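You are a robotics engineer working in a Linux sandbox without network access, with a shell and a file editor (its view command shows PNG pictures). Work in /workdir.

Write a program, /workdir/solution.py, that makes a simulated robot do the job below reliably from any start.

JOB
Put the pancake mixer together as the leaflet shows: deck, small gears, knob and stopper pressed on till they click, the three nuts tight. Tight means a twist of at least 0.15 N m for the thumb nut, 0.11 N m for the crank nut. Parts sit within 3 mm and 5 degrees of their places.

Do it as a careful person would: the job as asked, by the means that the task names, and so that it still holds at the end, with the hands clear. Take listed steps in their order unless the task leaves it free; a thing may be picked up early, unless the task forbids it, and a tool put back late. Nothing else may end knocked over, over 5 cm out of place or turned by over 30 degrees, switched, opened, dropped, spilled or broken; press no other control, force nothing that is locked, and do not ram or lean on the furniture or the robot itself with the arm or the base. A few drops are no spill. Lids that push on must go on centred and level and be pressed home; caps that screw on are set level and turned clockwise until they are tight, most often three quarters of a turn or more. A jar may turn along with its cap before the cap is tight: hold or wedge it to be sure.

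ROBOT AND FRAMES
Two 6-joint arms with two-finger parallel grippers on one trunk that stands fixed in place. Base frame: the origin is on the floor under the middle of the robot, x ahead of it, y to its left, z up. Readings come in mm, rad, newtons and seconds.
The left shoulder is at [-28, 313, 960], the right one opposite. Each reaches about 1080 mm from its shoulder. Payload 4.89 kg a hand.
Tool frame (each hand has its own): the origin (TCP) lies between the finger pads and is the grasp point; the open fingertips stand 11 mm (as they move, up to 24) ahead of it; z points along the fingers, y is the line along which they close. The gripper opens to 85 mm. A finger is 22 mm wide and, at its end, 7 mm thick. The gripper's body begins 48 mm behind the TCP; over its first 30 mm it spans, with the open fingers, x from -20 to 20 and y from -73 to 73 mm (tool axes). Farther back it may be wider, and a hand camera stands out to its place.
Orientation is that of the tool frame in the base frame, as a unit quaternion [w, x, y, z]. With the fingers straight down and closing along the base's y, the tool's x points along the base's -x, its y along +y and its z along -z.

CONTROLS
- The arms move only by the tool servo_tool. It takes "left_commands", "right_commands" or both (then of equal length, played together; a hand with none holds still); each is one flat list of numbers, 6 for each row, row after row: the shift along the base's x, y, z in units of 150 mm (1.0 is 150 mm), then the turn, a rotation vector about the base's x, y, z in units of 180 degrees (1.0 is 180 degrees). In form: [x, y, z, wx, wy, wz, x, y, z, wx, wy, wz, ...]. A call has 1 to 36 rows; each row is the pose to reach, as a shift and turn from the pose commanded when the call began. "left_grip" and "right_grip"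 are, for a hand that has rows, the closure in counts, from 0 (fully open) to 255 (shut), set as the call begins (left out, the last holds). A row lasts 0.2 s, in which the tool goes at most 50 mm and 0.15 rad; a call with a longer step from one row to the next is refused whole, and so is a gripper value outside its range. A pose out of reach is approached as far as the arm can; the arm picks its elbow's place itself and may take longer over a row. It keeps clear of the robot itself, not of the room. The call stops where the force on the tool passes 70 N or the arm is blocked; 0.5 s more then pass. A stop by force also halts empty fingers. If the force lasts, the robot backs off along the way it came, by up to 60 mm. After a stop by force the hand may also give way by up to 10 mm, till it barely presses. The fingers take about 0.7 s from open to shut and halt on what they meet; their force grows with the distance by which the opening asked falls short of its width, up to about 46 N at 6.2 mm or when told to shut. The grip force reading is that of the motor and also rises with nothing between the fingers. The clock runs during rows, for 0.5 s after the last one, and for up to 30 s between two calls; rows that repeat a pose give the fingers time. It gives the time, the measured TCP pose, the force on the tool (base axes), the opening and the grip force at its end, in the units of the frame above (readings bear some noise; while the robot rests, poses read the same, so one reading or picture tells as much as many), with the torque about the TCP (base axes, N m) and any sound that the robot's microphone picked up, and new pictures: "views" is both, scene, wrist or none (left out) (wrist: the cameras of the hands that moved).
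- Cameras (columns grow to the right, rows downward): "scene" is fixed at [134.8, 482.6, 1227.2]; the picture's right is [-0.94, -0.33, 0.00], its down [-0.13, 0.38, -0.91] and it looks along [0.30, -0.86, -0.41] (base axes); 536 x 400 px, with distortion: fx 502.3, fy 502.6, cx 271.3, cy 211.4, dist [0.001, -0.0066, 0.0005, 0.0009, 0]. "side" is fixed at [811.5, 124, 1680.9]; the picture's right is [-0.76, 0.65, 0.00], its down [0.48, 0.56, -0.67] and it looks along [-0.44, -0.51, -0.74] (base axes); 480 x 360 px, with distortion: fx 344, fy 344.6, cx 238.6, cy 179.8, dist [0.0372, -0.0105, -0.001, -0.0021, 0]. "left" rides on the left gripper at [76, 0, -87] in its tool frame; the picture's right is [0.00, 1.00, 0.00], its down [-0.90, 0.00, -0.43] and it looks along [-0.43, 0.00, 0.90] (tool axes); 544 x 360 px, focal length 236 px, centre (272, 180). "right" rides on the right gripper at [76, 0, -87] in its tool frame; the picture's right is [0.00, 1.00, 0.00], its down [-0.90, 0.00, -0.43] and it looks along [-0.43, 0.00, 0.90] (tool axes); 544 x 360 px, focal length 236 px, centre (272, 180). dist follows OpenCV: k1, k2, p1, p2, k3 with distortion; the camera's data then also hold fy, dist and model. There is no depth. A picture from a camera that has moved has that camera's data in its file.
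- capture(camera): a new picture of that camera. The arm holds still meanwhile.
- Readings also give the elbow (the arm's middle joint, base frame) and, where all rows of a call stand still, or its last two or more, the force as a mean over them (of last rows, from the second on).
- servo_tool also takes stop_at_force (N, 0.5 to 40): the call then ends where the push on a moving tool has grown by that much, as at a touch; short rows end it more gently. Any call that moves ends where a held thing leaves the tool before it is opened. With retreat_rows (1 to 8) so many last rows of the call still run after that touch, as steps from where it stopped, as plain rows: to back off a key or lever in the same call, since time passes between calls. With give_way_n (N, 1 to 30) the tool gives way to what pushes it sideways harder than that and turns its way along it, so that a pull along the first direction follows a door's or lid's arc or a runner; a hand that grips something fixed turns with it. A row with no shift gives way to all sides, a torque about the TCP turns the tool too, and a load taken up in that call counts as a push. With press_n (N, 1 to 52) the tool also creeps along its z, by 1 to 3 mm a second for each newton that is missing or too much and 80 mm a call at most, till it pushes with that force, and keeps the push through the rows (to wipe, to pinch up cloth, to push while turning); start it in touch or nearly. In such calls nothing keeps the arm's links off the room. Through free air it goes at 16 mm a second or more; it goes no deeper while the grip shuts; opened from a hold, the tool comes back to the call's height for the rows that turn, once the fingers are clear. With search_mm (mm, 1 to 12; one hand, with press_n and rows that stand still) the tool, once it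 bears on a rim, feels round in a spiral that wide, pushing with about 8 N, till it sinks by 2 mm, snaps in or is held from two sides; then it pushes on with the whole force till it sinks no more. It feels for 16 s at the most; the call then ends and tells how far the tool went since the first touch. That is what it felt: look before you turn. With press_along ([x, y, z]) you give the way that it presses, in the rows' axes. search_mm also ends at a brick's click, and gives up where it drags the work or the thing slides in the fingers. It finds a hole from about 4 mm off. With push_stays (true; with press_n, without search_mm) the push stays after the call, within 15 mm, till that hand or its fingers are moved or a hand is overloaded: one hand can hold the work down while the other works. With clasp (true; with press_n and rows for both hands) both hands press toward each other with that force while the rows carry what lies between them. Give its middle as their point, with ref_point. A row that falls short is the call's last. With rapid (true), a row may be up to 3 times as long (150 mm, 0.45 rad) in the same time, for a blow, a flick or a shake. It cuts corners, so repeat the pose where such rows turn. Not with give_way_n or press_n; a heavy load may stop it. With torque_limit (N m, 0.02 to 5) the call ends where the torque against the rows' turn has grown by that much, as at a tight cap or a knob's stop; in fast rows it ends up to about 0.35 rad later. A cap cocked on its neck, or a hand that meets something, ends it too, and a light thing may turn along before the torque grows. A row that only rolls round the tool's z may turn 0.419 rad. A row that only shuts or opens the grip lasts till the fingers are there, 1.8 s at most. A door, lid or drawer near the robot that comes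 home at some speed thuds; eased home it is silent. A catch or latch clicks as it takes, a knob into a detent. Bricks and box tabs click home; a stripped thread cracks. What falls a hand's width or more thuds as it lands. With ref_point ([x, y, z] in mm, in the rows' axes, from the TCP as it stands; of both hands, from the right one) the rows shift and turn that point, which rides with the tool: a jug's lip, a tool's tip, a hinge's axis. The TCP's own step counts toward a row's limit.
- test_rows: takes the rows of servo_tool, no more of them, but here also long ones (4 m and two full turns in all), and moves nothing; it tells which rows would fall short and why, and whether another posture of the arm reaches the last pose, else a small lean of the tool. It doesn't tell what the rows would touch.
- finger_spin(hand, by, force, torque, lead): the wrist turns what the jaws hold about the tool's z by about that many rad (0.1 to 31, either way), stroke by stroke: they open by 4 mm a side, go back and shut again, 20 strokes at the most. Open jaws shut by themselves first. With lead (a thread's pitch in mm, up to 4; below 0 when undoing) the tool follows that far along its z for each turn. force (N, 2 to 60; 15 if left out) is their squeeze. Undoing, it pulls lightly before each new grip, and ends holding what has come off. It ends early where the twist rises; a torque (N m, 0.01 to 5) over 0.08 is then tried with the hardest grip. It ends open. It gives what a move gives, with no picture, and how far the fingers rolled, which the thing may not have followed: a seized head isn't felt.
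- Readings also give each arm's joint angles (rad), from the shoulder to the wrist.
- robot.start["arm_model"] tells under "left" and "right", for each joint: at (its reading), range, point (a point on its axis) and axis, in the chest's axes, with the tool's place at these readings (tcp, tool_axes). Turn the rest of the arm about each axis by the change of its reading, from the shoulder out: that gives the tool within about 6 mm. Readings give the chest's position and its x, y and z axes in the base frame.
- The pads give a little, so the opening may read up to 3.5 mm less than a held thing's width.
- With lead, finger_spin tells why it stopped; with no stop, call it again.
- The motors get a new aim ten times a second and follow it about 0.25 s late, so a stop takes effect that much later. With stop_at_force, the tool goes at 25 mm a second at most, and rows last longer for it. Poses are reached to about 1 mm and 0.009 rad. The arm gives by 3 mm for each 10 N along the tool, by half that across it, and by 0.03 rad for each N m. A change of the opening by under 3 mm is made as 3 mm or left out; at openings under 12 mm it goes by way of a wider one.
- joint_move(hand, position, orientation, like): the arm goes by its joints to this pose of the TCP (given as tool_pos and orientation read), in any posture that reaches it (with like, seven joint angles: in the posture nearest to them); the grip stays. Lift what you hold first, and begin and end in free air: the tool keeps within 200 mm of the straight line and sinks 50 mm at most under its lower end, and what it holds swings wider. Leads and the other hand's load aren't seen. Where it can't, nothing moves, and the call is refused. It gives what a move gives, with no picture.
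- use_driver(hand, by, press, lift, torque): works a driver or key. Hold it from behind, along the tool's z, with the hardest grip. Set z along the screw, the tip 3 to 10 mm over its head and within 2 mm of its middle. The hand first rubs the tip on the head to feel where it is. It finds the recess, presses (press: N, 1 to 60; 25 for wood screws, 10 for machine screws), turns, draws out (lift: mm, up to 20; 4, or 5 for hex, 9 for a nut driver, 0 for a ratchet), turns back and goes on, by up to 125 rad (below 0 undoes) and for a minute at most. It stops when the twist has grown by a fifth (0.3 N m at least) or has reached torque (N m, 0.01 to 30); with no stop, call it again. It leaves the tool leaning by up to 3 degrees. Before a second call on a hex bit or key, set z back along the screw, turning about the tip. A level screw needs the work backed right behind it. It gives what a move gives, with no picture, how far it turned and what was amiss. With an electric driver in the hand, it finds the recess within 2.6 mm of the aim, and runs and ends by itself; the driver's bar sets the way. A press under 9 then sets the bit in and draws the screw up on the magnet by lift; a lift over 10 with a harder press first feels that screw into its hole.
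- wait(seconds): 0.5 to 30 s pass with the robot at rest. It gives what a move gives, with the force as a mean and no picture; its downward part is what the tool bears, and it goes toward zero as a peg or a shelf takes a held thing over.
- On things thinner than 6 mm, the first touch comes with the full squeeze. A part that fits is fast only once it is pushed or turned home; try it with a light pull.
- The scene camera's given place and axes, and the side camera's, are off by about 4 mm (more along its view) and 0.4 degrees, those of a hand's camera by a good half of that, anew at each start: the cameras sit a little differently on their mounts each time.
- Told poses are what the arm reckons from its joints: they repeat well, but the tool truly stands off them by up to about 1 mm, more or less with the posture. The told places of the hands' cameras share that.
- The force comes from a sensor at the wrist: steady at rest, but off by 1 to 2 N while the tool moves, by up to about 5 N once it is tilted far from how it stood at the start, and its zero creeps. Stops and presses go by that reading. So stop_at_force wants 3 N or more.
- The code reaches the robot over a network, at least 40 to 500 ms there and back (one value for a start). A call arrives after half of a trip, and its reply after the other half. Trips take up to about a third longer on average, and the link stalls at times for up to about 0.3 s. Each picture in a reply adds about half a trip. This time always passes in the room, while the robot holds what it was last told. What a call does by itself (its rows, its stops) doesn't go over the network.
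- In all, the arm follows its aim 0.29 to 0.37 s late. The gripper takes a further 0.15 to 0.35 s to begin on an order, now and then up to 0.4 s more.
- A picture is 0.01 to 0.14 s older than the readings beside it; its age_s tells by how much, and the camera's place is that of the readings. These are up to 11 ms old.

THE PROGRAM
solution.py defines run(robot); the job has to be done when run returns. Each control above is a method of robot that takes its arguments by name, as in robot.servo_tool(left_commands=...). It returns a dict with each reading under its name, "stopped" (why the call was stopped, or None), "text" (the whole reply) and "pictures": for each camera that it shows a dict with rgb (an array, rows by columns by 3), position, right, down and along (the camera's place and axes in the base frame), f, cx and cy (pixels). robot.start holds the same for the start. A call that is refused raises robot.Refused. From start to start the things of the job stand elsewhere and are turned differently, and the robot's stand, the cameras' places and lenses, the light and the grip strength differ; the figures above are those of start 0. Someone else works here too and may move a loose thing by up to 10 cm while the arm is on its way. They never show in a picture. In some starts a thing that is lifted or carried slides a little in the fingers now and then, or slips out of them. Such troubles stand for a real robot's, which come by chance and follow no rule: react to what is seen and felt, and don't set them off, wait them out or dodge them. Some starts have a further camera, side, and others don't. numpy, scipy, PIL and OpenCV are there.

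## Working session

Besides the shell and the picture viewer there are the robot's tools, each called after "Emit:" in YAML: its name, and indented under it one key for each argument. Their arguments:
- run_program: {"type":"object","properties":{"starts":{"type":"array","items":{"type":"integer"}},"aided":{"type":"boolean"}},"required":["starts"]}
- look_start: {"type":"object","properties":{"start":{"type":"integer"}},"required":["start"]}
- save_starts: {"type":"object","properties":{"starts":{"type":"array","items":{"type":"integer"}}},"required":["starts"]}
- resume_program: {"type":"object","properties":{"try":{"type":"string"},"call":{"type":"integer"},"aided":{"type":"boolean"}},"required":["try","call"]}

Start 0 reads:
time_s: 0.0
left_tool_pos: [466.0, -88.1, 1074.0]
left_orientation: [0.0, 0.0, 1.0, 0.0]
left_force: [0.0, 0.0, 0.0]
left_torque: [0.0, 0.0, 0.0]
left_opening: 85.2
left_grasp_force: 0.0
left_joint angles: [0.689, 0.353, 0.0, 1.328, 1.681, 1.571, 0.689]
left_elbow: [169.1, 321.1, 1359.1]
right_tool_pos: [207.6, -923.2, 1107.9]
right_orientation: [0.0, -0.001, 1.0, 0.0]
right_force: [0.0, 0.0, 0.0]
right_torque: [0.0, 0.0, 0.0]
right_opening: 85.2
right_grasp_force: 0.0
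right_joint angles: [-1.545, 0.038, 0.0, 1.621, 1.66, 1.571, -1.545]
right_elbow: [68.0, -435.9, 1385.1]
chest position: [0.1, -0.1, 960.0]
chest axes: [[1.0, 0.0004, 0.0], [-0.0004, 1.0, 0.0], [0.0, 0.0, 1.0]]
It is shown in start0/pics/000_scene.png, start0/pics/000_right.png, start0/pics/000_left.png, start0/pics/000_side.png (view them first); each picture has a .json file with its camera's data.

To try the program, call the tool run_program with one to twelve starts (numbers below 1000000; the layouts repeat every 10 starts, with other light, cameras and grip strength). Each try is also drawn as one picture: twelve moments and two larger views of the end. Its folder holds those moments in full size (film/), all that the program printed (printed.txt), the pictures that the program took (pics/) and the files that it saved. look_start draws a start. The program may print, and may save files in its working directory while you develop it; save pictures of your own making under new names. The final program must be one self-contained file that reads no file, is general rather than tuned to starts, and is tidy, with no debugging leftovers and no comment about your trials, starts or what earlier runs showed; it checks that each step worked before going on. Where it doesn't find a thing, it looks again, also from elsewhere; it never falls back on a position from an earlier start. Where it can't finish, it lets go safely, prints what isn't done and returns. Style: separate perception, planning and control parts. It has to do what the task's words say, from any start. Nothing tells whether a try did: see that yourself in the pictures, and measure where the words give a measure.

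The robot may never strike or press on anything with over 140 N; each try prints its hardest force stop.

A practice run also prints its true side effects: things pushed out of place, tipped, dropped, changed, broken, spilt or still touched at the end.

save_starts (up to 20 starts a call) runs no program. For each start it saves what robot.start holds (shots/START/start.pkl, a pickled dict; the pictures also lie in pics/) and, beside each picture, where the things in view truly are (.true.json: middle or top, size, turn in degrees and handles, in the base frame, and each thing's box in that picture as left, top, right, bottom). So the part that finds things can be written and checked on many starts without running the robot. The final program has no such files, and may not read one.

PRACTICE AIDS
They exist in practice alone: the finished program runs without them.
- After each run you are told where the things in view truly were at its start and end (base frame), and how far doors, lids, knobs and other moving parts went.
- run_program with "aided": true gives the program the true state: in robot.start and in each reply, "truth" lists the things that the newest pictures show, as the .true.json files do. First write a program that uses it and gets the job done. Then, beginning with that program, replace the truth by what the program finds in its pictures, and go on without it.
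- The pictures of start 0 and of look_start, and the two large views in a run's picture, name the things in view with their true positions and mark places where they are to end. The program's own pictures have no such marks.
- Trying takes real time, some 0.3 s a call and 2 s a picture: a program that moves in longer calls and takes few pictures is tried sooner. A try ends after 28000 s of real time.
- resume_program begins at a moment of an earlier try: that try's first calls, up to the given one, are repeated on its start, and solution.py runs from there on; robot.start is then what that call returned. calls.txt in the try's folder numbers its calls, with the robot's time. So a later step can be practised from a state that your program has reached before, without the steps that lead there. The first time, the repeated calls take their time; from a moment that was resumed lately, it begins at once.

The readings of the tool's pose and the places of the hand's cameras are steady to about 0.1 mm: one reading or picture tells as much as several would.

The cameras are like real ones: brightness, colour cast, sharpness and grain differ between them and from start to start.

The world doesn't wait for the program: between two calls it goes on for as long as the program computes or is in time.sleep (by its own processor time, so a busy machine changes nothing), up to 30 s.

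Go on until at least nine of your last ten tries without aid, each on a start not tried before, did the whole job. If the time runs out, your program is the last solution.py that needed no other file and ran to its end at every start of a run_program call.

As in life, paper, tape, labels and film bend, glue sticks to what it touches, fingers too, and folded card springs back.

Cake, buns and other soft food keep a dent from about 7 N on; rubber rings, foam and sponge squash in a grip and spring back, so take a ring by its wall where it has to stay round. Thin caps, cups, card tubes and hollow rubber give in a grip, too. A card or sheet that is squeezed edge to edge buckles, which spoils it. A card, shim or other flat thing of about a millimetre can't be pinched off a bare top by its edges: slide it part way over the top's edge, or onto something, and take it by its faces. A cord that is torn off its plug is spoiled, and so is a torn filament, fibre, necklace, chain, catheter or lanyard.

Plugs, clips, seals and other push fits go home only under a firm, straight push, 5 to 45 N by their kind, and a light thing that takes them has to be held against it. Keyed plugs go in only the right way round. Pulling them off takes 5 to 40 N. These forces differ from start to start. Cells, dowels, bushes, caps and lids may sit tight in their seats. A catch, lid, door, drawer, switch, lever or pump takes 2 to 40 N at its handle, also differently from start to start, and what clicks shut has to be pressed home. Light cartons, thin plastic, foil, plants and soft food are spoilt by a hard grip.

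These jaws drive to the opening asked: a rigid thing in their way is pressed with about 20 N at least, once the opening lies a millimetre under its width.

```bash
cd /workdir; ls -laR . | head -60; nproc; free -g; python3 -V; python3 -c "import cv2, scipy, numpy; print(cv2.__version__, scipy.__version__, numpy.__version__)"; pip list 2>/dev/null | head -80
```

```text
.:
total 16
drwxr-xr-x  4 agent agent 4096 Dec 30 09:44 .
drwxr-xr-x 22 root  root  4096 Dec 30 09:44 ..
drwxr-xr-x  2 agent agent 4096 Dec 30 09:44 pics
drwxr-xr-x  3 agent agent 4096 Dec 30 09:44 start0

./pics:
total 8
drwxr-xr-x 2 agent agent 4096 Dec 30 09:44 .
drwxr-xr-x 4 agent agent 4096 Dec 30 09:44 ..

./start0:
total 12
drwxr-xr-x 3 agent agent 4096 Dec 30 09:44 .
drwxr-xr-x 4 agent agent 4096 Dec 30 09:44 ..
drwxr-xr-x 2 agent agent 4096 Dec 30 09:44 pics

./start0/pics:
total 1060
drwxr-xr-x 2 agent agent   4096 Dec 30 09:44 .
drwxr-xr-x 3 agent agent   4096 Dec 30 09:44 ..
-rw-r--r-- 1 agent agent    193 Jan  1  1970 000_left.json
-rw-r--r-- 1 agent agent 255583 Jan  1  1970 000_left.png
-rw-r--r-- 1 agent agent    194 Jan  1  1970 000_right.json
-rw-r--r-- 1 agent agent 218340 Jan  1  1970 000_right.png
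-rw-r--r-- 1 agent agent    274 Jan  1  1970 000_scene.json
-rw-r--r-- 1 agent agent 336713 Jan  1  1970 000_scene.png
-rw-r--r-- 1 agent agent    274 Jan  1  1970 000_side.json
-rw-r--r-- 1 agent agent 238788 Jan  1  1970 000_side.png
2
               total        used        free      shared  buff/cache   available
Mem:               3           0           3           0           0           3
Swap:              0           0           0
Python 3.13.15
4.12.0 1.16.1 2.3.5
```

View /workdir/start0/pics/000_scene.png

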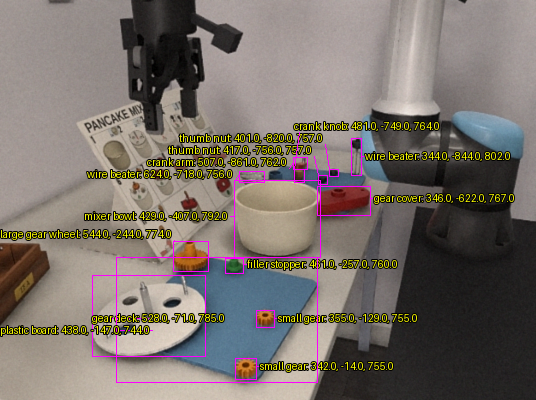

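View /workdir/start0/pics/000_right.png

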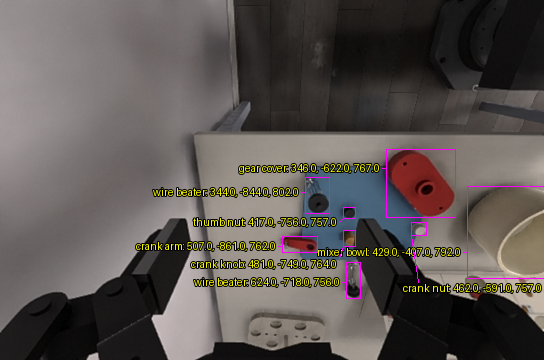

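View /workdir/start0/pics/000_left.png

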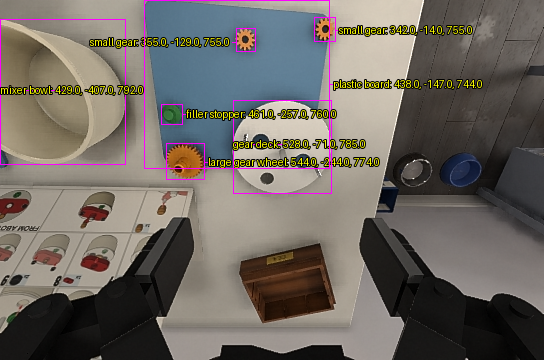

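View /workdir/start0/pics/000_side.png

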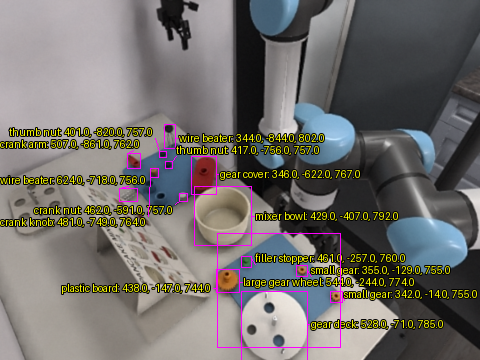

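Emit:
save_starts:
  starts: [0,1,2,3,4,5,6,7,8,9,10,11,12,13,14,15,16,17,18,19]

```text
shots/0: start.pkl, pics/000_scene.true.json, pics/000_right.true.json, pics/000_left.true.json, pics/000_side.true.json
shots/1: start.pkl, pics/000_scene.true.json, pics/000_right.true.json, pics/000_left.true.json, pics/000_side.true.json
shots/2: start.pkl, pics/000_scene.true.json, pics/000_right.true.json, pics/000_left.true.json, pics/000_side.true.json
shots/3: start.pkl, pics/000_scene.true.json, pics/000_right.true.json, pics/000_left.true.json, pics/000_side.true.json
shots/4: start.pkl, pics/000_scene.true.json, pics/000_right.true.json, pics/000_left.true.json, pics/000_side.true.json
shots/5: start.pkl, pics/000_scene.true.json, pics/000_right.true.json, pics/000_left.true.json, pics/000_side.true.json
shots/6: start.pkl, pics/000_scene.true.json, pics/000_right.true.json, pics/000_left.true.json, pics/000_side.true.json
shots/7: start.pkl, pics/000_scene.true.json, pics/000_right.true.json, pics/000_left.true.json, pics/000_side.true.json
shots/8: start.pkl, pics/000_scene.true.json, pics/000_right.true.json, pics/000_left.true.json, pics/000_side.true.json
shots/9: start.pkl, pics/000_scene.true.json, pics/000_right.true.json, pics/000_left.true.json, pics/000_side.true.json
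shots/10: start.pkl, pics/000_scene.true.json, pics/000_right.true.json, pics/000_left.true.json, pics/000_side.true.json
shots/11: start.pkl, pics/000_scene.true.json, pics/000_right.true.json, pics/000_left.true.json, pics/000_side.true.json
shots/12: start.pkl, pics/000_scene.true.json, pics/000_right.true.json, pics/000_left.true.json, pics/000_side.true.json
shots/13: start.pkl, pics/000_scene.true.json, pics/000_right.true.json, pics/000_left.true.json, pics/000_side.true.json
shots/14: start.pkl, pics/000_scene.true.json, pics/000_right.true.json, pics/000_left.true.json, pics/000_side.true.json
shots/15: start.pkl, pics/000_scene.true.json, pics/000_right.true.json, pics/000_left.true.json, pics/000_side.true.json
shots/16: start.pkl, pics/000_scene.true.json, pics/000_right.true.json, pics/000_left.true.json, pics/000_side.true.json
shots/17: start.pkl, pics/000_scene.true.json, pics/000_right.true.json, pics/000_left.true.json, pics/000_side.true.json
shots/18: start.pkl, pics/000_scene.true.json, pics/000_right.true.json, pics/000_left.true.json, pics/000_side.true.json
shots/19: start.pkl, pics/000_scene.true.json, pics/000_right.true.json, pics/000_left.true.json, pics/000_side.true.json
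```

```bash
cd /workdir; ls shots/0 shots/0/pics; cat shots/0/pics/000_scene.true.json; echo; python3 -c "
import pickle
d=pickle.load(open('shots/0/start.pkl','rb'))
for k,v in d.items():
    if k!='pictures': print(k, ':', v)
    else:
        for c,p in v.items(): print(c,{a:(b if a!='rgb' else b.shape) for a,b in p.items()})
"
```

```text
shots/0:
pics
start.pkl

shots/0/pics:
000_left.json
000_left.png
000_left.true.json
000_right.json
000_right.png
000_right.true.json
000_scene.json
000_scene.png
000_scene.true.json
000_side.json
000_side.png
000_side.true.json
{"time_s": 0.0, "things": [{"name": "mixer bowl", "centre": [429.0, -407.0, 792.0], "size": [174.0, 174.0, 105.0], "yaw": -101.0, "tilt": 0, "foot_top_z": [740.0, 845.0], "box": [234, 180, 320, 257]}, {"name": "wire beater", "centre": [624.0, -718.0, 756.0], "size": [36.0, 36.0, 106.0], "yaw": -82.0, "tilt": 86, "foot_top_z": [731.0, 780.0], "box": [239, 171, 264, 182]}, {"name": "wire beater", "centre": [344.0, -844.0, 802.0], "size": [36.0, 36.0, 106.0], "yaw": -84.0, "tilt": 0, "foot_top_z": [749.0, 855.0], "box": [351, 138, 361, 175]}, {"name": "large gear wheel", "centre": [544.0, -244.0, 774.0], "size": [59.0, 59.0, 50.0], "yaw": 21.0, "tilt": 0, "foot_top_z": [749.0, 799.0], "box": [173, 241, 208, 271]}, {"name": "gear cover", "centre": [346.0, -622.0, 767.0], "size": [168.0, 76.0, 36.0], "yaw": -135.0, "tilt": 0, "foot_top_z": [749.0, 785.0], "box": [317, 186, 370, 215]}, {"name": "crank arm", "centre": [507.0, -861.0, 762.0], "size": [80.0, 30.0, 28.0], "yaw": -92.0, "tilt": 12, "foot_top_z": [740.0, 784.0], "box": [293, 157, 307, 169]}, {"name": "gear deck", "centre": [528.0, -71.0, 785.0], "size": [174.0, 174.0, 73.0], "yaw": 63.0, "tilt": 5, "foot_top_z": [737.0, 832.0], "box": [92, 275, 205, 356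]}, {"name": "small gear", "centre": [342.0, -14.0, 755.0], "size": [23.0, 23.0, 12.0], "yaw": -117.0, "tilt": 0, "foot_top_z": [749.0, 761.0], "box": [235, 358, 256, 379]}, {"name": "small gear", "centre": [355.0, -129.0, 755.0], "size": [23.0, 23.0, 12.0], "yaw": 115.0, "tilt": 0, "foot_top_z": [749.0, 761.0], "box": [256, 310, 274, 327]}, {"name": "thumb nut", "centre": [417.0, -756.0, 757.0], "size": [24.0, 23.0, 16.0], "yaw": 124.0, "tilt": 0, "foot_top_z": [749.0, 764.0], "box": [318, 175, 327, 184]}, {"name": "thumb nut", "centre": [401.0, -820.0, 757.0], "size": [24.0, 23.0, 16.0], "yaw": -27.0, "tilt": 0, "foot_top_z": [749.0, 764.0], "box": [329, 169, 338, 176]}, {"name": "crank nut", "centre": [462.0, -591.0, 757.0], "size": [27.0, 26.0, 16.0], "yaw": 17.0, "tilt": 0, "foot_top_z": [749.0, 764.0]}, {"name": "crank knob", "centre": [481.0, -749.0, 764.0], "size": [27.0, 27.0, 31.0], "yaw": 135.0, "tilt": 0, "foot_top_z": [749.0, 780.0], "box": [294, 169, 304, 182]}, {"name": "filler stopper", "centre": [461.0, -257.0, 760.0], "size": [32.0, 32.0, 23.0], "yaw": -154.0, "tilt": 0, "foot_top_z": [749.0, 772.0], "box": [225, 258, 243, 273]}, {"name": "plastic board", "centre": [438.0, -147.0, 744.0], "size": [270.0, 250.0, 9.0], "yaw": -94.0, "tilt": 0, "foot_top_z": [740.0, 749.0], "box": [116, 257, 317, 382]}]}
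stopped : None
text : time_s: 0.0
left_tool_pos: [466.0, -88.1, 1074.0]
left_orientation: [0.0, 0.0, 1.0, 0.0]
left_force: [0.0, 0.0, 0.0]
left_torque: [0.0, 0.0, 0.0]
left_opening: 85.2
left_grasp_force: 0.0
left_joint angles: [0.689, 0.353, 0.0, 1.328, 1.681, 1.571, 0.689]
left_elbow: [169.1, 321.1, 1359.1]
right_tool_pos: [207.6, -923.2, 1107.9]
right_orientation: [0.0, -0.001, 1.0, 0.0]
right_force: [0.0, 0.0, 0.0]
right_torque: [0.0, 0.0, 0.0]
right_opening: 85.2
right_grasp_force: 0.0
right_joint angles: [-1.545, 0.038, 0.0, 1.621, 1.66, 1.571, -1.545]
right_elbow: [68.0, -435.9, 1385.1]
chest position: [0.1, -0.1, 960.0]
chest axes: [[1.0, 0.0004, 0.0], [-0.0004, 1.0, 0.0], [0.0, 0.0, 1.0]]
time_s : 0.0
left_tool_pos : [466.0, -88.1, 1074.0]
left_orientation : [0.0, 0.0, 1.0, 0.0]
left_force : [0.0, 0.0, 0.0]
left_torque : [0.0, 0.0, 0.0]
left_opening : 85.2
left_grasp_force : 0.0
left_joint angles : [0.689, 0.353, 0.0, 1.328, 1.681, 1.571, 0.689]
left_elbow : [169.1, 321.1, 1359.1]
right_tool_pos : [207.6, -923.2, 1107.9]
right_orientation : [0.0, -0.001, 1.0, 0.0]
right_force : [0.0, 0.0, 0.0]
right_torque : [0.0, 0.0, 0.0]
right_opening : 85.2
right_grasp_force : 0.0
right_joint angles : [-1.545, 0.038, 0.0, 1.621, 1.66, 1.571, -1.545]
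right_elbow : [68.0, -435.9, 1385.1]
chest position : [0.1, -0.1, 960.0]
chest axes : [[1.0, 0.0004, 0.0], [-0.0004, 1.0, 0.0], [0.0, 0.0, 1.0]]
scene {'position': array([ 134.8,  482.6, 1227.2]), 'right': array([-0.9447, -0.3278,  0.    ]), 'down': array([-0.1333,  0.3842, -0.9136]), 'along': array([ 0.2995, -0.8631, -0.4067]), 'f': 502.3, 'cx': 271.3, 'cy': 211.4, 'fy': 502.6, 'dist': array([ 0.001 , -0.0066,  0.0005,  0.0009,  0.    ]), 'model': 'radial', 'age_s': 0.105, 'rgb': (400, 536, 3)}
right {'position': array([ 132.9, -923. , 1195.2]), 'right': array([-3.e-04,  1.e+00,  1.e-04]), 'down': array([9.026e-01, 3.000e-04, 4.305e-01]), 'along': array([ 4.305e-01,  2.000e-04, -9.026e-01]), 'f': 236.5, 'cx': 272.0, 'cy': 180.0, 'age_s': 0.119, 'rgb': (360, 544, 3)}
left {'position': array([ 389.2,  -87.2, 1161.5]), 'right': array([4.e-04, 1.e+00, 2.e-04]), 'down': array([ 9.027e-01, -5.000e-04,  4.302e-01]), 'along': array([ 4.302e-01,  1.000e-04, -9.027e-01]), 'f': 236.5, 'cx': 272.0, 'cy': 180.0, 'age_s': 0.124, 'rgb': (360, 544, 3)}
side {'position': array([ 811.5,  124. , 1680.9]), 'right': array([-0.7634,  0.646 ,  0.    ]), 'down': array([ 0.4771,  0.5638, -0.6741]), 'along': array([-0.4355, -0.5146, -0.7386]), 'f': 344.0, 'cx': 238.6, 'cy': 179.8, 'fy': 344.6, 'dist': array([ 0.0372, -0.0105, -0.001 , -0.0021,  0.    ]), 'model': 'radial', 'age_s': 0.107, 'rgb': (360, 480, 3)}
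arm_model : {'left': {'at': [0.68923, 0.35238, 0.0, 1.32854, 1.68145, 1.57132, 0.68941], 'range': [[-2.96706, 2.96706], [-1.65806, 1.95477], [0.0, 0.0], [0.03491, 2.86234], [-1.15192, 4.76475], [-2.96706, 2.96706], [-3.05433, 3.05433]], 'point': [[60.0, 420.0, 0.0], [-27.8, 313.5, 0.0], [-27.8, 313.5, 0.0], [168.7, 321.3, 398.9], [469.4, 73.5, 355.8], [388.6, -24.5, 355.8], [465.9, -88.1, 255.9]], 'axis': [[0.0, 0.0, -1.0], [0.636, 0.7717, 0.0], [0.0, 0.0, 0.0], [0.636, 0.7717, 0.0], [-0.636, -0.7717, 0.0], [0.7717, -0.636, 0.0005], [-0.0007, 0.0, 1.0]], 'slides': [False, False, False, False, False, False, False], 'tcp': [466.0, -88.1, 113.8], 'tool_axes': [[-1.0, -0.0002, -0.0007], [-0.0002, 1.0, 0.0], [0.0007, 0.0, -1.0]]}, 'right': {'at': [-1.54497, 0.0391, 0.0, 1.62054, 1.65998, 1.5701, -1.54549], 'range': [[-2.96706, 2.96706], [-1.65806, 1.95477], [0.0, 0.0], [0.03491, 2.86234], [-1.15192, 4.76475], [-2.96706, 2.96706], [-3.05433, 3.05433]], 'point': [[60.0, -420.0, 0.0], [198.0, -416.4, 0.0], [198.0, -416.4, 0.0], [67.4, -436.5, 424.7], [77.5, -826.8, 389.9], [204.5, -823.5, 389.9], [207.1, -923.5, 289.9]], 'axis': [[0.0, 0.0, 1.0], [0.9997, 0.0259, 0.0], [0.0, 0.0, 0.0], [0.9997, 0.0259, 0.0], [-0.9997, -0.0259, 0.0], [-0.0259, 0.9997, -0.0002], [0.0007, -0.0002, -1.0]], 'slides': [False, False, False, False, False, False, False], 'tcp': [207.2, -923.5, 147.8], 'tool_axes': [[-1.0, -0.0006, -0.0007], [-0.0006, 1.0, -0.0002], [0.0007, -0.0002, -1.0]]}}
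```

```bash
cd /workdir; mkdir -p tmp; cat > dump.py <<'E'
import json,glob,pickle,sys
for s in range(20):
    d=pickle.load(open(f'shots/{s}/start.pkl','rb'))
    print('==',s,d['left_tool_pos'],d['right_tool_pos'],d['chest position'],list(d['pictures']), [round(float(p['f'])) for p in d['pictures'].values()])
    seen={}
    for f in glob.glob(f'shots/{s}/pics/*.true.json'):
        for t in json.load(open(f))['things']:
            seen[(t['name'],tuple(t['centre']))]=t
    if s<11:
      for k in sorted(seen):
        t=seen[k]; print('   ',t['name'],t['centre'],t['size'],t['yaw'],t['tilt'],t['foot_top_z'],{a:b for a,b in t.items() if a not in('name','centre','size','yaw','tilt','foot_top_z','box')} or '')
E
python3 dump.py
```

```text
== 0 [466.0, -88.1, 1074.0] [207.6, -923.2, 1107.9] [0.1, -0.1, 960.0] ['scene', 'right', 'left', 'side'] [502, 236, 236, 344]
    crank arm [507.0, -861.0, 762.0] [80.0, 30.0, 28.0] -92.0 12 [740.0, 784.0] 
    crank knob [481.0, -749.0, 764.0] [27.0, 27.0, 31.0] 135.0 0 [749.0, 780.0] 
    crank nut [462.0, -591.0, 757.0] [27.0, 26.0, 16.0] 17.0 0 [749.0, 764.0] 
    filler stopper [461.0, -257.0, 760.0] [32.0, 32.0, 23.0] -154.0 0 [749.0, 772.0] 
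    gear cover [346.0, -622.0, 767.0] [168.0, 76.0, 36.0] -135.0 0 [749.0, 785.0] 
    gear deck [528.0, -71.0, 785.0] [174.0, 174.0, 73.0] 63.0 5 [737.0, 832.0] 
    large gear wheel [544.0, -244.0, 774.0] [59.0, 59.0, 50.0] 21.0 0 [749.0, 799.0] 
    mixer bowl [429.0, -407.0, 792.0] [174.0, 174.0, 105.0] -101.0 0 [740.0, 845.0] 
    plastic board [438.0, -147.0, 744.0] [270.0, 250.0, 9.0] -94.0 0 [740.0, 749.0] 
    small gear [342.0, -14.0, 755.0] [23.0, 23.0, 12.0] -117.0 0 [749.0, 761.0] 
    small gear [355.0, -129.0, 755.0] [23.0, 23.0, 12.0] 115.0 0 [749.0, 761.0] 
    thumb nut [401.0, -820.0, 757.0] [24.0, 23.0, 16.0] -27.0 0 [749.0, 764.0] 
    thumb nut [417.0, -756.0, 757.0] [24.0, 23.0, 16.0] 124.0 0 [749.0, 764.0] 
    wire beater [344.0, -844.0, 802.0] [36.0, 36.0, 106.0] -84.0 0 [749.0, 855.0] 
    wire beater [624.0, -718.0, 756.0] [36.0, 36.0, 106.0] -82.0 86 [731.0, 780.0] 
== 1 [559.0, -40.7, 1082.3] [207.8, -920.7, 1020.3] [0.1, -0.0, 960.0] ['scene', 'right', 'left', 'side'] [561, 236, 236, 479]
    crank arm [508.0, -943.0, 763.0] [80.0, 30.0, 28.0] -64.0 0 [749.0, 777.0] 
    crank knob [588.0, -906.0, 752.0] [27.0, 27.0, 31.0] -84.0 80 [731.0, 774.0] 
    crank nut [573.0, -859.0, 753.0] [27.0, 26.0, 16.0] 160.0 30 [738.0, 768.0] 
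    filler stopper [497.0, -279.0, 760.0] [32.0, 32.0, 23.0] -133.0 0 [749.0, 772.0] 
    gear cover [356.0, -875.0, 767.0] [168.0, 76.0, 36.0] -77.0 0 [749.0, 785.0] 
    gear deck [510.0, -129.0, 785.0] [174.0, 174.0, 73.0] 61.0 0 [749.0, 822.0] 
    large gear wheel [322.0, -330.0, 774.0] [59.0, 59.0, 50.0] -145.0 0 [749.0, 799.0] 
    mixer bowl [467.0, -539.0, 792.0] [174.0, 174.0, 105.0] 174.0 0 [740.0, 845.0] 
    plastic board [439.0, -820.0, 762.0] [270.0, 250.0, 45.0] -90.0 0 [740.0, 785.0] 
    plastic board [446.0, -232.0, 744.0] [270.0, 250.0, 9.0] -99.0 0 [740.0, 749.0] 
    small gear [356.0, -177.0, 755.0] [23.0, 23.0, 12.0] -99.0 0 [749.0, 761.0] 
    small gear [424.0, -298.0, 755.0] [23.0, 23.0, 12.0] 149.0 0 [749.0, 761.0] 
    thumb nut [382.0, -686.0, 757.0] [24.0, 23.0, 16.0] 97.0 0 [749.0, 764.0] 
    thumb nut [556.0, -704.0, 757.0] [24.0, 23.0, 16.0] -6.0 0 [749.0, 764.0] 
    wire beater [336.0, -728.0, 802.0] [36.0, 36.0, 106.0] -97.0 0 [749.0, 855.0] 
    wire beater [529.0, -795.0, 802.0] [36.0, 36.0, 106.0] -90.0 0 [749.0, 855.0] 
== 2 [465.8, -90.4, 1059.0] [394.6, -450.9, 1043.4] [0.1, 0.3, 960.2] ['scene', 'right', 'left', 'side'] [543, 236, 236, 465]
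    crank arm [442.0, -920.0, 758.0] [80.0, 30.0, 28.0] 2.0 23 [738.0, 778.0] 
    crank knob [503.0, -639.0, 764.0] [27.0, 27.0, 31.0] -57.0 0 [749.0, 780.0] 
    crank nut [545.0, -718.0, 757.0] [27.0, 26.0, 16.0] 41.0 0 [749.0, 764.0] 
    filler stopper [512.0, -262.0, 760.0] [32.0, 32.0, 23.0] -4.0 0 [749.0, 772.0] 
    gear cover [402.0, -732.0, 767.0] [168.0, 76.0, 36.0] -86.0 0 [749.0, 785.0] 
    gear deck [560.0, -136.0, 785.0] [174.0, 174.0, 73.0] -93.0 0 [749.0, 822.0] 
    large gear wheel [363.0, -284.0, 769.0] [59.0, 59.0, 50.0] 55.0 24 [732.0, 807.0] 
    mixer bowl [528.0, -470.0, 792.0] [174.0, 174.0, 105.0] -166.0 0 [740.0, 845.0] 
    plastic board [483.0, -767.0, 762.0] [270.0, 250.0, 45.0] -86.0 0 [740.0, 785.0] 
    plastic board [512.0, -155.0, 744.0] [270.0, 250.0, 9.0] -96.0 0 [740.0, 749.0] 
    small gear [382.0, -83.0, 751.0] [23.0, 23.0, 12.0] -96.0 90 [737.0, 765.0] 
    small gear [447.0, -262.0, 755.0] [23.0, 23.0, 12.0] -92.0 0 [749.0, 761.0] 
    thumb nut [472.0, -736.0, 757.0] [24.0, 23.0, 16.0] 62.0 0 [749.0, 764.0] 
    thumb nut [605.0, -737.0, 757.0] [24.0, 23.0, 16.0] -92.0 0 [749.0, 764.0] 
    wire beater [551.0, -955.0, 756.0] [36.0, 36.0, 106.0] -5.0 87 [731.0, 780.0] 
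    wire beater [672.0, -833.0, 756.0] [36.0, 36.0, 106.0] -89.0 86 [727.0, 785.0] 
== 3 [466.1, -89.6, 1064.4] [332.3, -511.2, 1118.8] [0.0, -0.0, 960.0] ['scene', 'right', 'left', 'side'] [561, 236, 236, 429]
    crank arm [490.0, -862.0, 762.0] [80.0, 30.0, 28.0] 77.0 12 [739.0, 784.0] 
    crank knob [635.0, -721.0, 753.0] [27.0, 27.0, 31.0] -104.0 79 [732.0, 774.0] 
    crank nut [503.0, -697.0, 757.0] [27.0, 26.0, 16.0] 65.0 0 [749.0, 764.0] 
    filler stopper [446.0, -136.0, 760.0] [32.0, 32.0, 23.0] 25.0 0 [749.0, 772.0] 
    gear cover [363.0, -632.0, 764.0] [168.0, 76.0, 36.0] -90.0 7 [739.0, 790.0] 
    gear deck [522.0, -3.0, 784.0] [174.0, 174.0, 73.0] -15.0 6 [737.0, 831.0] 
    large gear wheel [394.0, -295.0, 765.0] [59.0, 59.0, 50.0] -24.0 0 [740.0, 790.0] 
    mixer bowl [577.0, -442.0, 792.0] [174.0, 174.0, 105.0] -2.0 0 [740.0, 845.0] 
    plastic board [471.0, -143.0, 744.0] [270.0, 250.0, 9.0] -96.0 0 [740.0, 749.0] 
    small gear [370.0, -8.0, 755.0] [23.0, 23.0, 12.0] 81.0 0 [749.0, 761.0] 
    small gear [377.0, -191.0, 755.0] [23.0, 23.0, 12.0] 78.0 0 [749.0, 761.0] 
    thumb nut [436.0, -636.0, 757.0] [24.0, 23.0, 16.0] -9.0 0 [749.0, 764.0] 
    thumb nut [445.0, -728.0, 757.0] [24.0, 23.0, 16.0] -123.0 0 [749.0, 764.0] 
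    wire beater [579.0, -620.0, 802.0] [36.0, 36.0, 106.0] -90.0 0 [749.0, 855.0] 
    wire beater [677.0, -820.0, 756.0] [36.0, 36.0, 106.0] 102.0 86 [727.0, 785.0] 
== 4 [473.9, -27.7, 1098.5] [350.6, -892.2, 1063.1] [0.1, -0.3, 960.1] ['scene', 'right', 'left', 'side'] [520, 236, 236, 405]
    crank arm [639.0, -767.0, 763.0] [80.0, 30.0, 28.0] 167.0 0 [749.0, 777.0] 
    crank knob [688.0, -861.0, 752.0] [27.0, 27.0, 31.0] 93.0 80 [731.0, 774.0] 
    crank nut [487.0, -863.0, 753.0] [27.0, 26.0, 16.0] 77.0 30 [739.0, 768.0] 
    filler stopper [630.0, -229.0, 760.0] [32.0, 32.0, 23.0] -7.0 0 [749.0, 772.0] 
    gear cover [436.0, -701.0, 767.0] [168.0, 76.0, 36.0] -173.0 0 [749.0, 785.0] 
    gear deck [667.0, -78.0, 783.0] [174.0, 174.0, 73.0] -102.0 5 [736.0, 829.0] 
    large gear wheel [517.0, -278.0, 774.0] [59.0, 59.0, 50.0] 159.0 0 [749.0, 799.0] 
    mixer bowl [532.0, -438.0, 792.0] [174.0, 174.0, 105.0] -102.0 0 [740.0, 845.0] 
    plastic board [539.0, -720.0, 762.0] [270.0, 250.0, 45.0] -90.0 0 [740.0, 785.0] 
    plastic board [539.0, -149.0, 744.0] [270.0, 250.0, 9.0] -98.0 0 [740.0, 749.0] 
    small gear [424.0, -7.0, 751.0] [23.0, 23.0, 12.0] 59.0 35 [737.0, 765.0] 
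    small gear [522.0, -175.0, 755.0] [23.0, 23.0, 12.0] -121.0 0 [749.0, 761.0] 
    thumb nut [560.0, -681.0, 757.0] [24.0, 23.0, 16.0] 139.0 0 [749.0, 764.0] 
    thumb nut [561.0, -576.0, 751.0] [24.0, 23.0, 16.0] -3.0 49 [737.0, 765.0] 
    wire beater [417.0, -835.0, 802.0] [36.0, 36.0, 106.0] 58.0 0 [749.0, 855.0] 
    wire beater [680.0, -705.0, 793.0] [36.0, 36.0, 106.0] -67.0 0 [740.0, 846.0] 
== 5 [555.3, -76.4, 1019.4] [438.5, -504.2, 1075.5] [-0.1, -0.2, 960.0] ['scene', 'right', 'left', 'side'] [561, 236, 236, 479]
    crank arm [620.0, -883.0, 763.0] [80.0, 30.0, 28.0] 160.0 0 [749.0, 777.0] 
    crank knob [718.0, -806.0, 764.0] [27.0, 27.0, 31.0] -6.0 0 [749.0, 780.0] 
    crank nut [530.0, -913.0, 753.0] [27.0, 26.0, 16.0] 27.0 30 [738.0, 768.0] 
    filler stopper [522.0, -230.0, 756.0] [32.0, 32.0, 23.0] 50.0 47 [732.0, 780.0] 
    gear cover [566.0, -755.0, 767.0] [168.0, 76.0, 36.0] -83.0 0 [749.0, 785.0] 
    gear deck [774.0, -99.0, 783.0] [174.0, 174.0, 73.0] 174.0 5 [736.0, 829.0] 
    large gear wheel [516.0, -309.0, 769.0] [59.0, 59.0, 50.0] 162.0 21 [732.0, 806.0] 
    mixer bowl [609.0, -483.0, 792.0] [174.0, 174.0, 105.0] 163.0 0 [740.0, 845.0] 
    plastic board [654.0, -190.0, 744.0] [270.0, 250.0, 9.0] -88.0 0 [740.0, 749.0] 
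    small gear [521.0, -171.0, 751.0] [23.0, 23.0, 12.0] -37.0 38 [737.0, 766.0] 
    small gear [552.0, -94.0, 755.0] [23.0, 23.0, 12.0] -88.0 0 [749.0, 761.0] 
    thumb nut [623.0, -676.0, 757.0] [24.0, 23.0, 16.0] 82.0 0 [749.0, 764.0] 
    thumb nut [759.0, -883.0, 757.0] [24.0, 23.0, 16.0] 56.0 0 [749.0, 764.0] 
    wire beater [662.0, -756.0, 802.0] [36.0, 36.0, 106.0] 154.0 0 [749.0, 855.0] 
    wire beater [819.0, -699.0, 756.0] [36.0, 36.0, 106.0] 120.0 87 [728.0, 784.0] 
== 6 [469.3, -69.4, 1098.7] [207.9, -916.5, 1056.5] [0.1, -0.0, 960.1] ['scene', 'right', 'left', 'side'] [561, 236, 236, 338]
    crank arm [457.0, -870.0, 763.0] [80.0, 30.0, 28.0] -90.0 0 [749.0, 777.0] 
    crank knob [461.0, -790.0, 764.0] [27.0, 27.0, 31.0] -145.0 0 [749.0, 780.0] 
    crank nut [307.0, -926.0, 753.0] [27.0, 26.0, 16.0] 26.0 31 [738.0, 769.0] 
    filler stopper [326.0, -265.0, 760.0] [32.0, 32.0, 23.0] 135.0 0 [749.0, 772.0] 
    gear cover [358.0, -754.0, 767.0] [168.0, 76.0, 36.0] 95.0 0 [749.0, 785.0] 
    gear deck [501.0, -250.0, 785.0] [174.0, 174.0, 73.0] 171.0 0 [749.0, 822.0] 
    large gear wheel [359.0, -350.0, 774.0] [59.0, 59.0, 50.0] -89.0 0 [749.0, 799.0] 
    mixer bowl [402.0, -555.0, 792.0] [174.0, 174.0, 105.0] -174.0 0 [740.0, 845.0] 
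    plastic board [439.0, -820.0, 762.0] [270.0, 250.0, 45.0] -90.0 0 [740.0, 785.0] 
    plastic board [441.0, -253.0, 744.0] [270.0, 250.0, 9.0] -89.0 0 [740.0, 749.0] 
    small gear [312.0, -117.0, 751.0] [23.0, 23.0, 12.0] -17.0 35 [737.0, 765.0] 
    small gear [453.0, -401.0, 751.0] [23.0, 23.0, 12.0] -179.0 90 [737.0, 765.0] 
    thumb nut [518.0, -838.0, 757.0] [24.0, 23.0, 16.0] 179.0 0 [749.0, 764.0] 
    thumb nut [574.0, -896.0, 750.0] [24.0, 23.0, 16.0] 62.0 18 [737.0, 762.0] 
    wire beater [463.0, -951.0, 802.0] [36.0, 36.0, 106.0] -75.0 0 [749.0, 855.0] 
    wire beater [629.0, -778.0, 756.0] [36.0, 36.0, 106.0] 97.0 86 [731.0, 780.0] 
== 7 [555.5, -73.7, 1080.9] [360.6, -479.8, 1014.2] [-0.0, 0.0, 960.0] ['scene', 'right', 'left', 'side'] [509, 236, 236, 290]
    crank arm [477.0, -815.0, 763.0] [80.0, 30.0, 28.0] -86.0 0 [749.0, 777.0] 
    crank knob [462.0, -715.0, 764.0] [27.0, 27.0, 31.0] 102.0 0 [749.0, 780.0] 
    crank nut [338.0, -912.0, 754.0] [27.0, 26.0, 16.0] -8.0 35 [737.0, 770.0] 
    filler stopper [526.0, -270.0, 760.0] [32.0, 32.0, 23.0] 162.0 0 [749.0, 772.0] 
    gear cover [375.0, -731.0, 767.0] [168.0, 76.0, 36.0] -86.0 0 [749.0, 785.0] 
    gear deck [499.0, -80.0, 785.0] [174.0, 174.0, 73.0] 31.0 0 [749.0, 822.0] 
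    large gear wheel [315.0, -261.0, 774.0] [59.0, 59.0, 50.0] -102.0 0 [749.0, 799.0] 
    mixer bowl [412.0, -462.0, 792.0] [174.0, 174.0, 105.0] 132.0 0 [740.0, 845.0] 
    plastic board [444.0, -166.0, 744.0] [270.0, 250.0, 9.0] -93.0 0 [740.0, 749.0] 
    plastic board [456.0, -766.0, 762.0] [270.0, 250.0, 45.0] -86.0 0 [740.0, 785.0] 
    small gear [309.0, -192.0, 751.0] [23.0, 23.0, 12.0] 0.0 36 [739.0, 763.0] 
    small gear [421.0, -274.0, 755.0] [23.0, 23.0, 12.0] 72.0 0 [749.0, 761.0] 
    thumb nut [436.0, -892.0, 757.0] [24.0, 23.0, 16.0] -51.0 0 [749.0, 764.0] 
    thumb nut [555.0, -799.0, 757.0] [24.0, 23.0, 16.0] -133.0 0 [749.0, 764.0] 
    wire beater [482.0, -644.0, 802.0] [36.0, 36.0, 106.0] 128.0 0 [749.0, 855.0] 
    wire beater [565.0, -703.0, 802.0] [36.0, 36.0, 106.0] 91.0 0 [749.0, 855.0] 
== 8 [556.5, -70.6, 1049.7] [207.2, -916.0, 1020.0] [0.0, 0.0, 960.0] ['scene', 'right', 'left', 'side'] [255, 236, 236, 431]
    crank arm [511.0, -913.0, 763.0] [80.0, 30.0, 28.0] 167.0 0 [749.0, 777.0] 
    crank knob [544.0, -822.0, 764.0] [27.0, 27.0, 31.0] 25.0 0 [749.0, 780.0] 
    crank nut [366.0, -891.0, 757.0] [27.0, 26.0, 16.0] -163.0 0 [749.0, 764.0] 
    filler stopper [593.0, -342.0, 756.0] [32.0, 32.0, 23.0] -177.0 36 [736.0, 776.0] 
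    gear cover [425.0, -733.0, 767.0] [168.0, 76.0, 36.0] -97.0 0 [749.0, 785.0] 
    gear deck [532.0, -111.0, 785.0] [174.0, 174.0, 73.0] -159.0 0 [749.0, 822.0] 
    large gear wheel [424.0, -290.0, 774.0] [59.0, 59.0, 50.0] 160.0 0 [749.0, 799.0] 
    mixer bowl [484.0, -484.0, 792.0] [174.0, 174.0, 105.0] 97.0 0 [740.0, 845.0] 
    plastic board [483.0, -191.0, 744.0] [270.0, 250.0, 9.0] -93.0 0 [740.0, 749.0] 
    plastic board [498.0, -781.0, 762.0] [270.0, 250.0, 45.0] -97.0 0 [740.0, 785.0] 
    small gear [335.0, -142.0, 746.0] [23.0, 23.0, 12.0] 38.0 180 [740.0, 752.0] 
    small gear [496.0, -280.0, 755.0] [23.0, 23.0, 12.0] 100.0 0 [749.0, 761.0] 
    thumb nut [512.0, -771.0, 757.0] [24.0, 23.0, 16.0] 26.0 0 [749.0, 764.0] 
    thumb nut [594.0, -895.0, 757.0] [24.0, 23.0, 16.0] -169.0 0 [749.0, 764.0] 
    wire beater [489.0, -844.0, 802.0] [36.0, 36.0, 106.0] -86.0 0 [749.0, 855.0] 
    wire beater [599.0, -692.0, 802.0] [36.0, 36.0, 106.0] -97.0 0 [749.0, 855.0] 
== 9 [544.8, 132.1, 1113.7] [602.2, -345.6, 1031.9] [-0.3, 0.0, 960.1] ['scene', 'right', 'left', 'side'] [561, 236, 236, 406]
    crank arm [1076.0, -327.0, 763.0] [80.0, 30.0, 28.0] 124.0 0 [749.0, 777.0] 
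    crank knob [901.0, -441.0, 764.0] [27.0, 27.0, 31.0] 19.0 0 [749.0, 780.0] 
    crank nut [1017.0, -393.0, 757.0] [27.0, 26.0, 16.0] -40.0 0 [749.0, 764.0] 
    filler stopper [496.0, 16.0, 760.0] [32.0, 32.0, 23.0] -166.0 0 [749.0, 772.0] 
    gear cover [813.0, -320.0, 767.0] [168.0, 76.0, 36.0] 108.0 0 [749.0, 785.0] 
    gear deck [484.0, 211.0, 785.0] [174.0, 174.0, 73.0] -149.0 0 [749.0, 822.0] 
    large gear wheel [704.0, 119.0, 769.0] [59.0, 59.0, 50.0] 154.0 20 [732.0, 806.0] 
    mixer bowl [726.0, -105.0, 792.0] [174.0, 174.0, 105.0] -31.0 0 [740.0, 845.0] 
    plastic board [523.0, 98.0, 744.0] [270.0, 250.0, 9.0] -45.0 0 [740.0, 749.0] 
    plastic board [926.0, -305.0, 762.0] [270.0, 250.0, 45.0] -45.0 0 [740.0, 785.0] 
    small gear [348.0, 84.0, 751.0] [23.0, 23.0, 12.0] -114.0 35 [738.0, 764.0] 
    small gear [601.0, 16.0, 755.0] [23.0, 23.0, 12.0] -124.0 0 [749.0, 761.0] 
    thumb nut [937.0, -482.0, 757.0] [24.0, 23.0, 16.0] -117.0 0 [749.0, 764.0] 
    thumb nut [969.0, -287.0, 757.0] [24.0, 23.0, 16.0] -14.0 0 [749.0, 764.0] 
    wire beater [948.0, -408.0, 802.0] [36.0, 36.0, 106.0] -79.0 0 [749.0, 855.0] 
    wire beater [995.0, -173.0, 793.0] [36.0, 36.0, 106.0] 85.0 0 [740.0, 846.0] 
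== 10 [560.8, -17.3, 1092.9] [207.6, -922.0, 1026.0] [-0.0, -0.1, 959.8] ['scene', 'right', 'left', 'side'] [496, 236, 236, 410]
    crank arm [507.0, -861.0, 762.0] [80.0, 30.0, 28.0] -92.0 12 [740.0, 784.0] 
    crank knob [481.0, -749.0, 764.0] [27.0, 27.0, 31.0] 135.0 0 [749.0, 780.0] 
    crank nut [462.0, -591.0, 757.0] [27.0, 26.0, 16.0] 17.0 0 [749.0, 764.0] 
    filler stopper [461.0, -257.0, 760.0] [32.0, 32.0, 23.0] -154.0 0 [749.0, 772.0] 
    gear cover [346.0, -622.0, 767.0] [168.0, 76.0, 36.0] -135.0 0 [749.0, 785.0] 
    gear deck [528.0, -71.0, 785.0] [174.0, 174.0, 73.0] 63.0 5 [737.0, 832.0] 
    large gear wheel [544.0, -244.0, 774.0] [59.0, 59.0, 50.0] 21.0 0 [749.0, 799.0] 
    mixer bowl [429.0, -407.0, 792.0] [174.0, 174.0, 105.0] -101.0 0 [740.0, 845.0] 
    plastic board [438.0, -147.0, 744.0] [270.0, 250.0, 9.0] -94.0 0 [740.0, 749.0] 
    plastic board [439.0, -720.0, 762.0] [270.0, 250.0, 45.0] -90.0 0 [740.0, 785.0] 
    small gear [342.0, -14.0, 755.0] [23.0, 23.0, 12.0] -117.0 0 [749.0, 761.0] 
    small gear [355.0, -129.0, 755.0] [23.0, 23.0, 12.0] 115.0 0 [749.0, 761.0] 
    thumb nut [401.0, -820.0, 757.0] [24.0, 23.0, 16.0] -27.0 0 [749.0, 764.0] 
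    thumb nut [417.0, -756.0, 757.0] [24.0, 23.0, 16.0] 124.0 0 [749.0, 764.0] 
    wire beater [344.0, -844.0, 802.0] [36.0, 36.0, 106.0] -84.0 0 [749.0, 855.0] 
    wire beater [624.0, -718.0, 756.0] [36.0, 36.0, 106.0] -82.0 86 [731.0, 780.0] 
== 11 [381.9, -68.4, 1085.3] [207.0, -923.7, 1026.1] [-0.1, 0.1, 960.1] ['scene', 'right', 'left', 'side'] [542, 236, 236, 479]
== 12 [559.6, -29.9, 1024.3] [351.3, -892.7, 1096.1] [0.1, -0.0, 960.1] ['scene', 'right', 'left', 'side'] [454, 236, 236, 479]
== 13 [557.8, -54.9, 1025.1] [316.1, -788.7, 1018.8] [0.1, -0.1, 960.2] ['scene', 'right', 'left', 'side'] [556, 236, 236, 445]
== 14 [553.9, -85.2, 1015.2] [349.6, -900.3, 1028.3] [0.0, -0.1, 960.0] ['scene', 'right', 'left', 'side'] [546, 236, 236, 334]
== 15 [560.2, -8.2, 1038.3] [350.8, -891.0, 1089.3] [-0.0, -0.1, 960.0] ['scene', 'right', 'left', 'side'] [561, 236, 236, 444]
== 16 [470.4, -58.8, 1120.5] [364.7, -502.7, 1043.4] [-0.2, -0.1, 959.9] ['scene', 'right', 'left', 'side'] [494, 236, 236, 479]
== 17 [557.9, -58.0, 1034.3] [207.0, -923.3, 1025.2] [-0.0, 0.1, 960.2] ['scene', 'right', 'left', 'side'] [561, 236, 236, 442]
== 18 [560.7, -1.8, 1093.0] [417.4, -495.3, 1081.5] [-0.1, 0.1, 959.8] ['scene', 'right', 'left', 'side'] [535, 236, 236, 408]
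== 19 [609.7, 116.1, 1068.4] [580.2, -365.3, 1047.3] [0.0, 0.1, 960.2] ['scene', 'right', 'left', 'side'] [561, 236, 236, 402]
```

```bash
cd /workdir; python3 -c "
import cv2,numpy as np
for g in range(2):
  rows=[]
  for s in range(5*g,5*g+5):
    ims=[]
    for c in ['scene','left','right']:
        im=cv2.imread(f'shots/{s}/pics/000_{c}.png'); o=np.zeros((400,544,3),np.uint8); o[:im.shape[0],:im.shape[1]]=im[:400,:544]; ims.append(o)
    rows.append(np.hstack(ims))
  cv2.imwrite(f'tmp/m{g}.png',np.vstack(rows))
"
```

```text
(no output)
```

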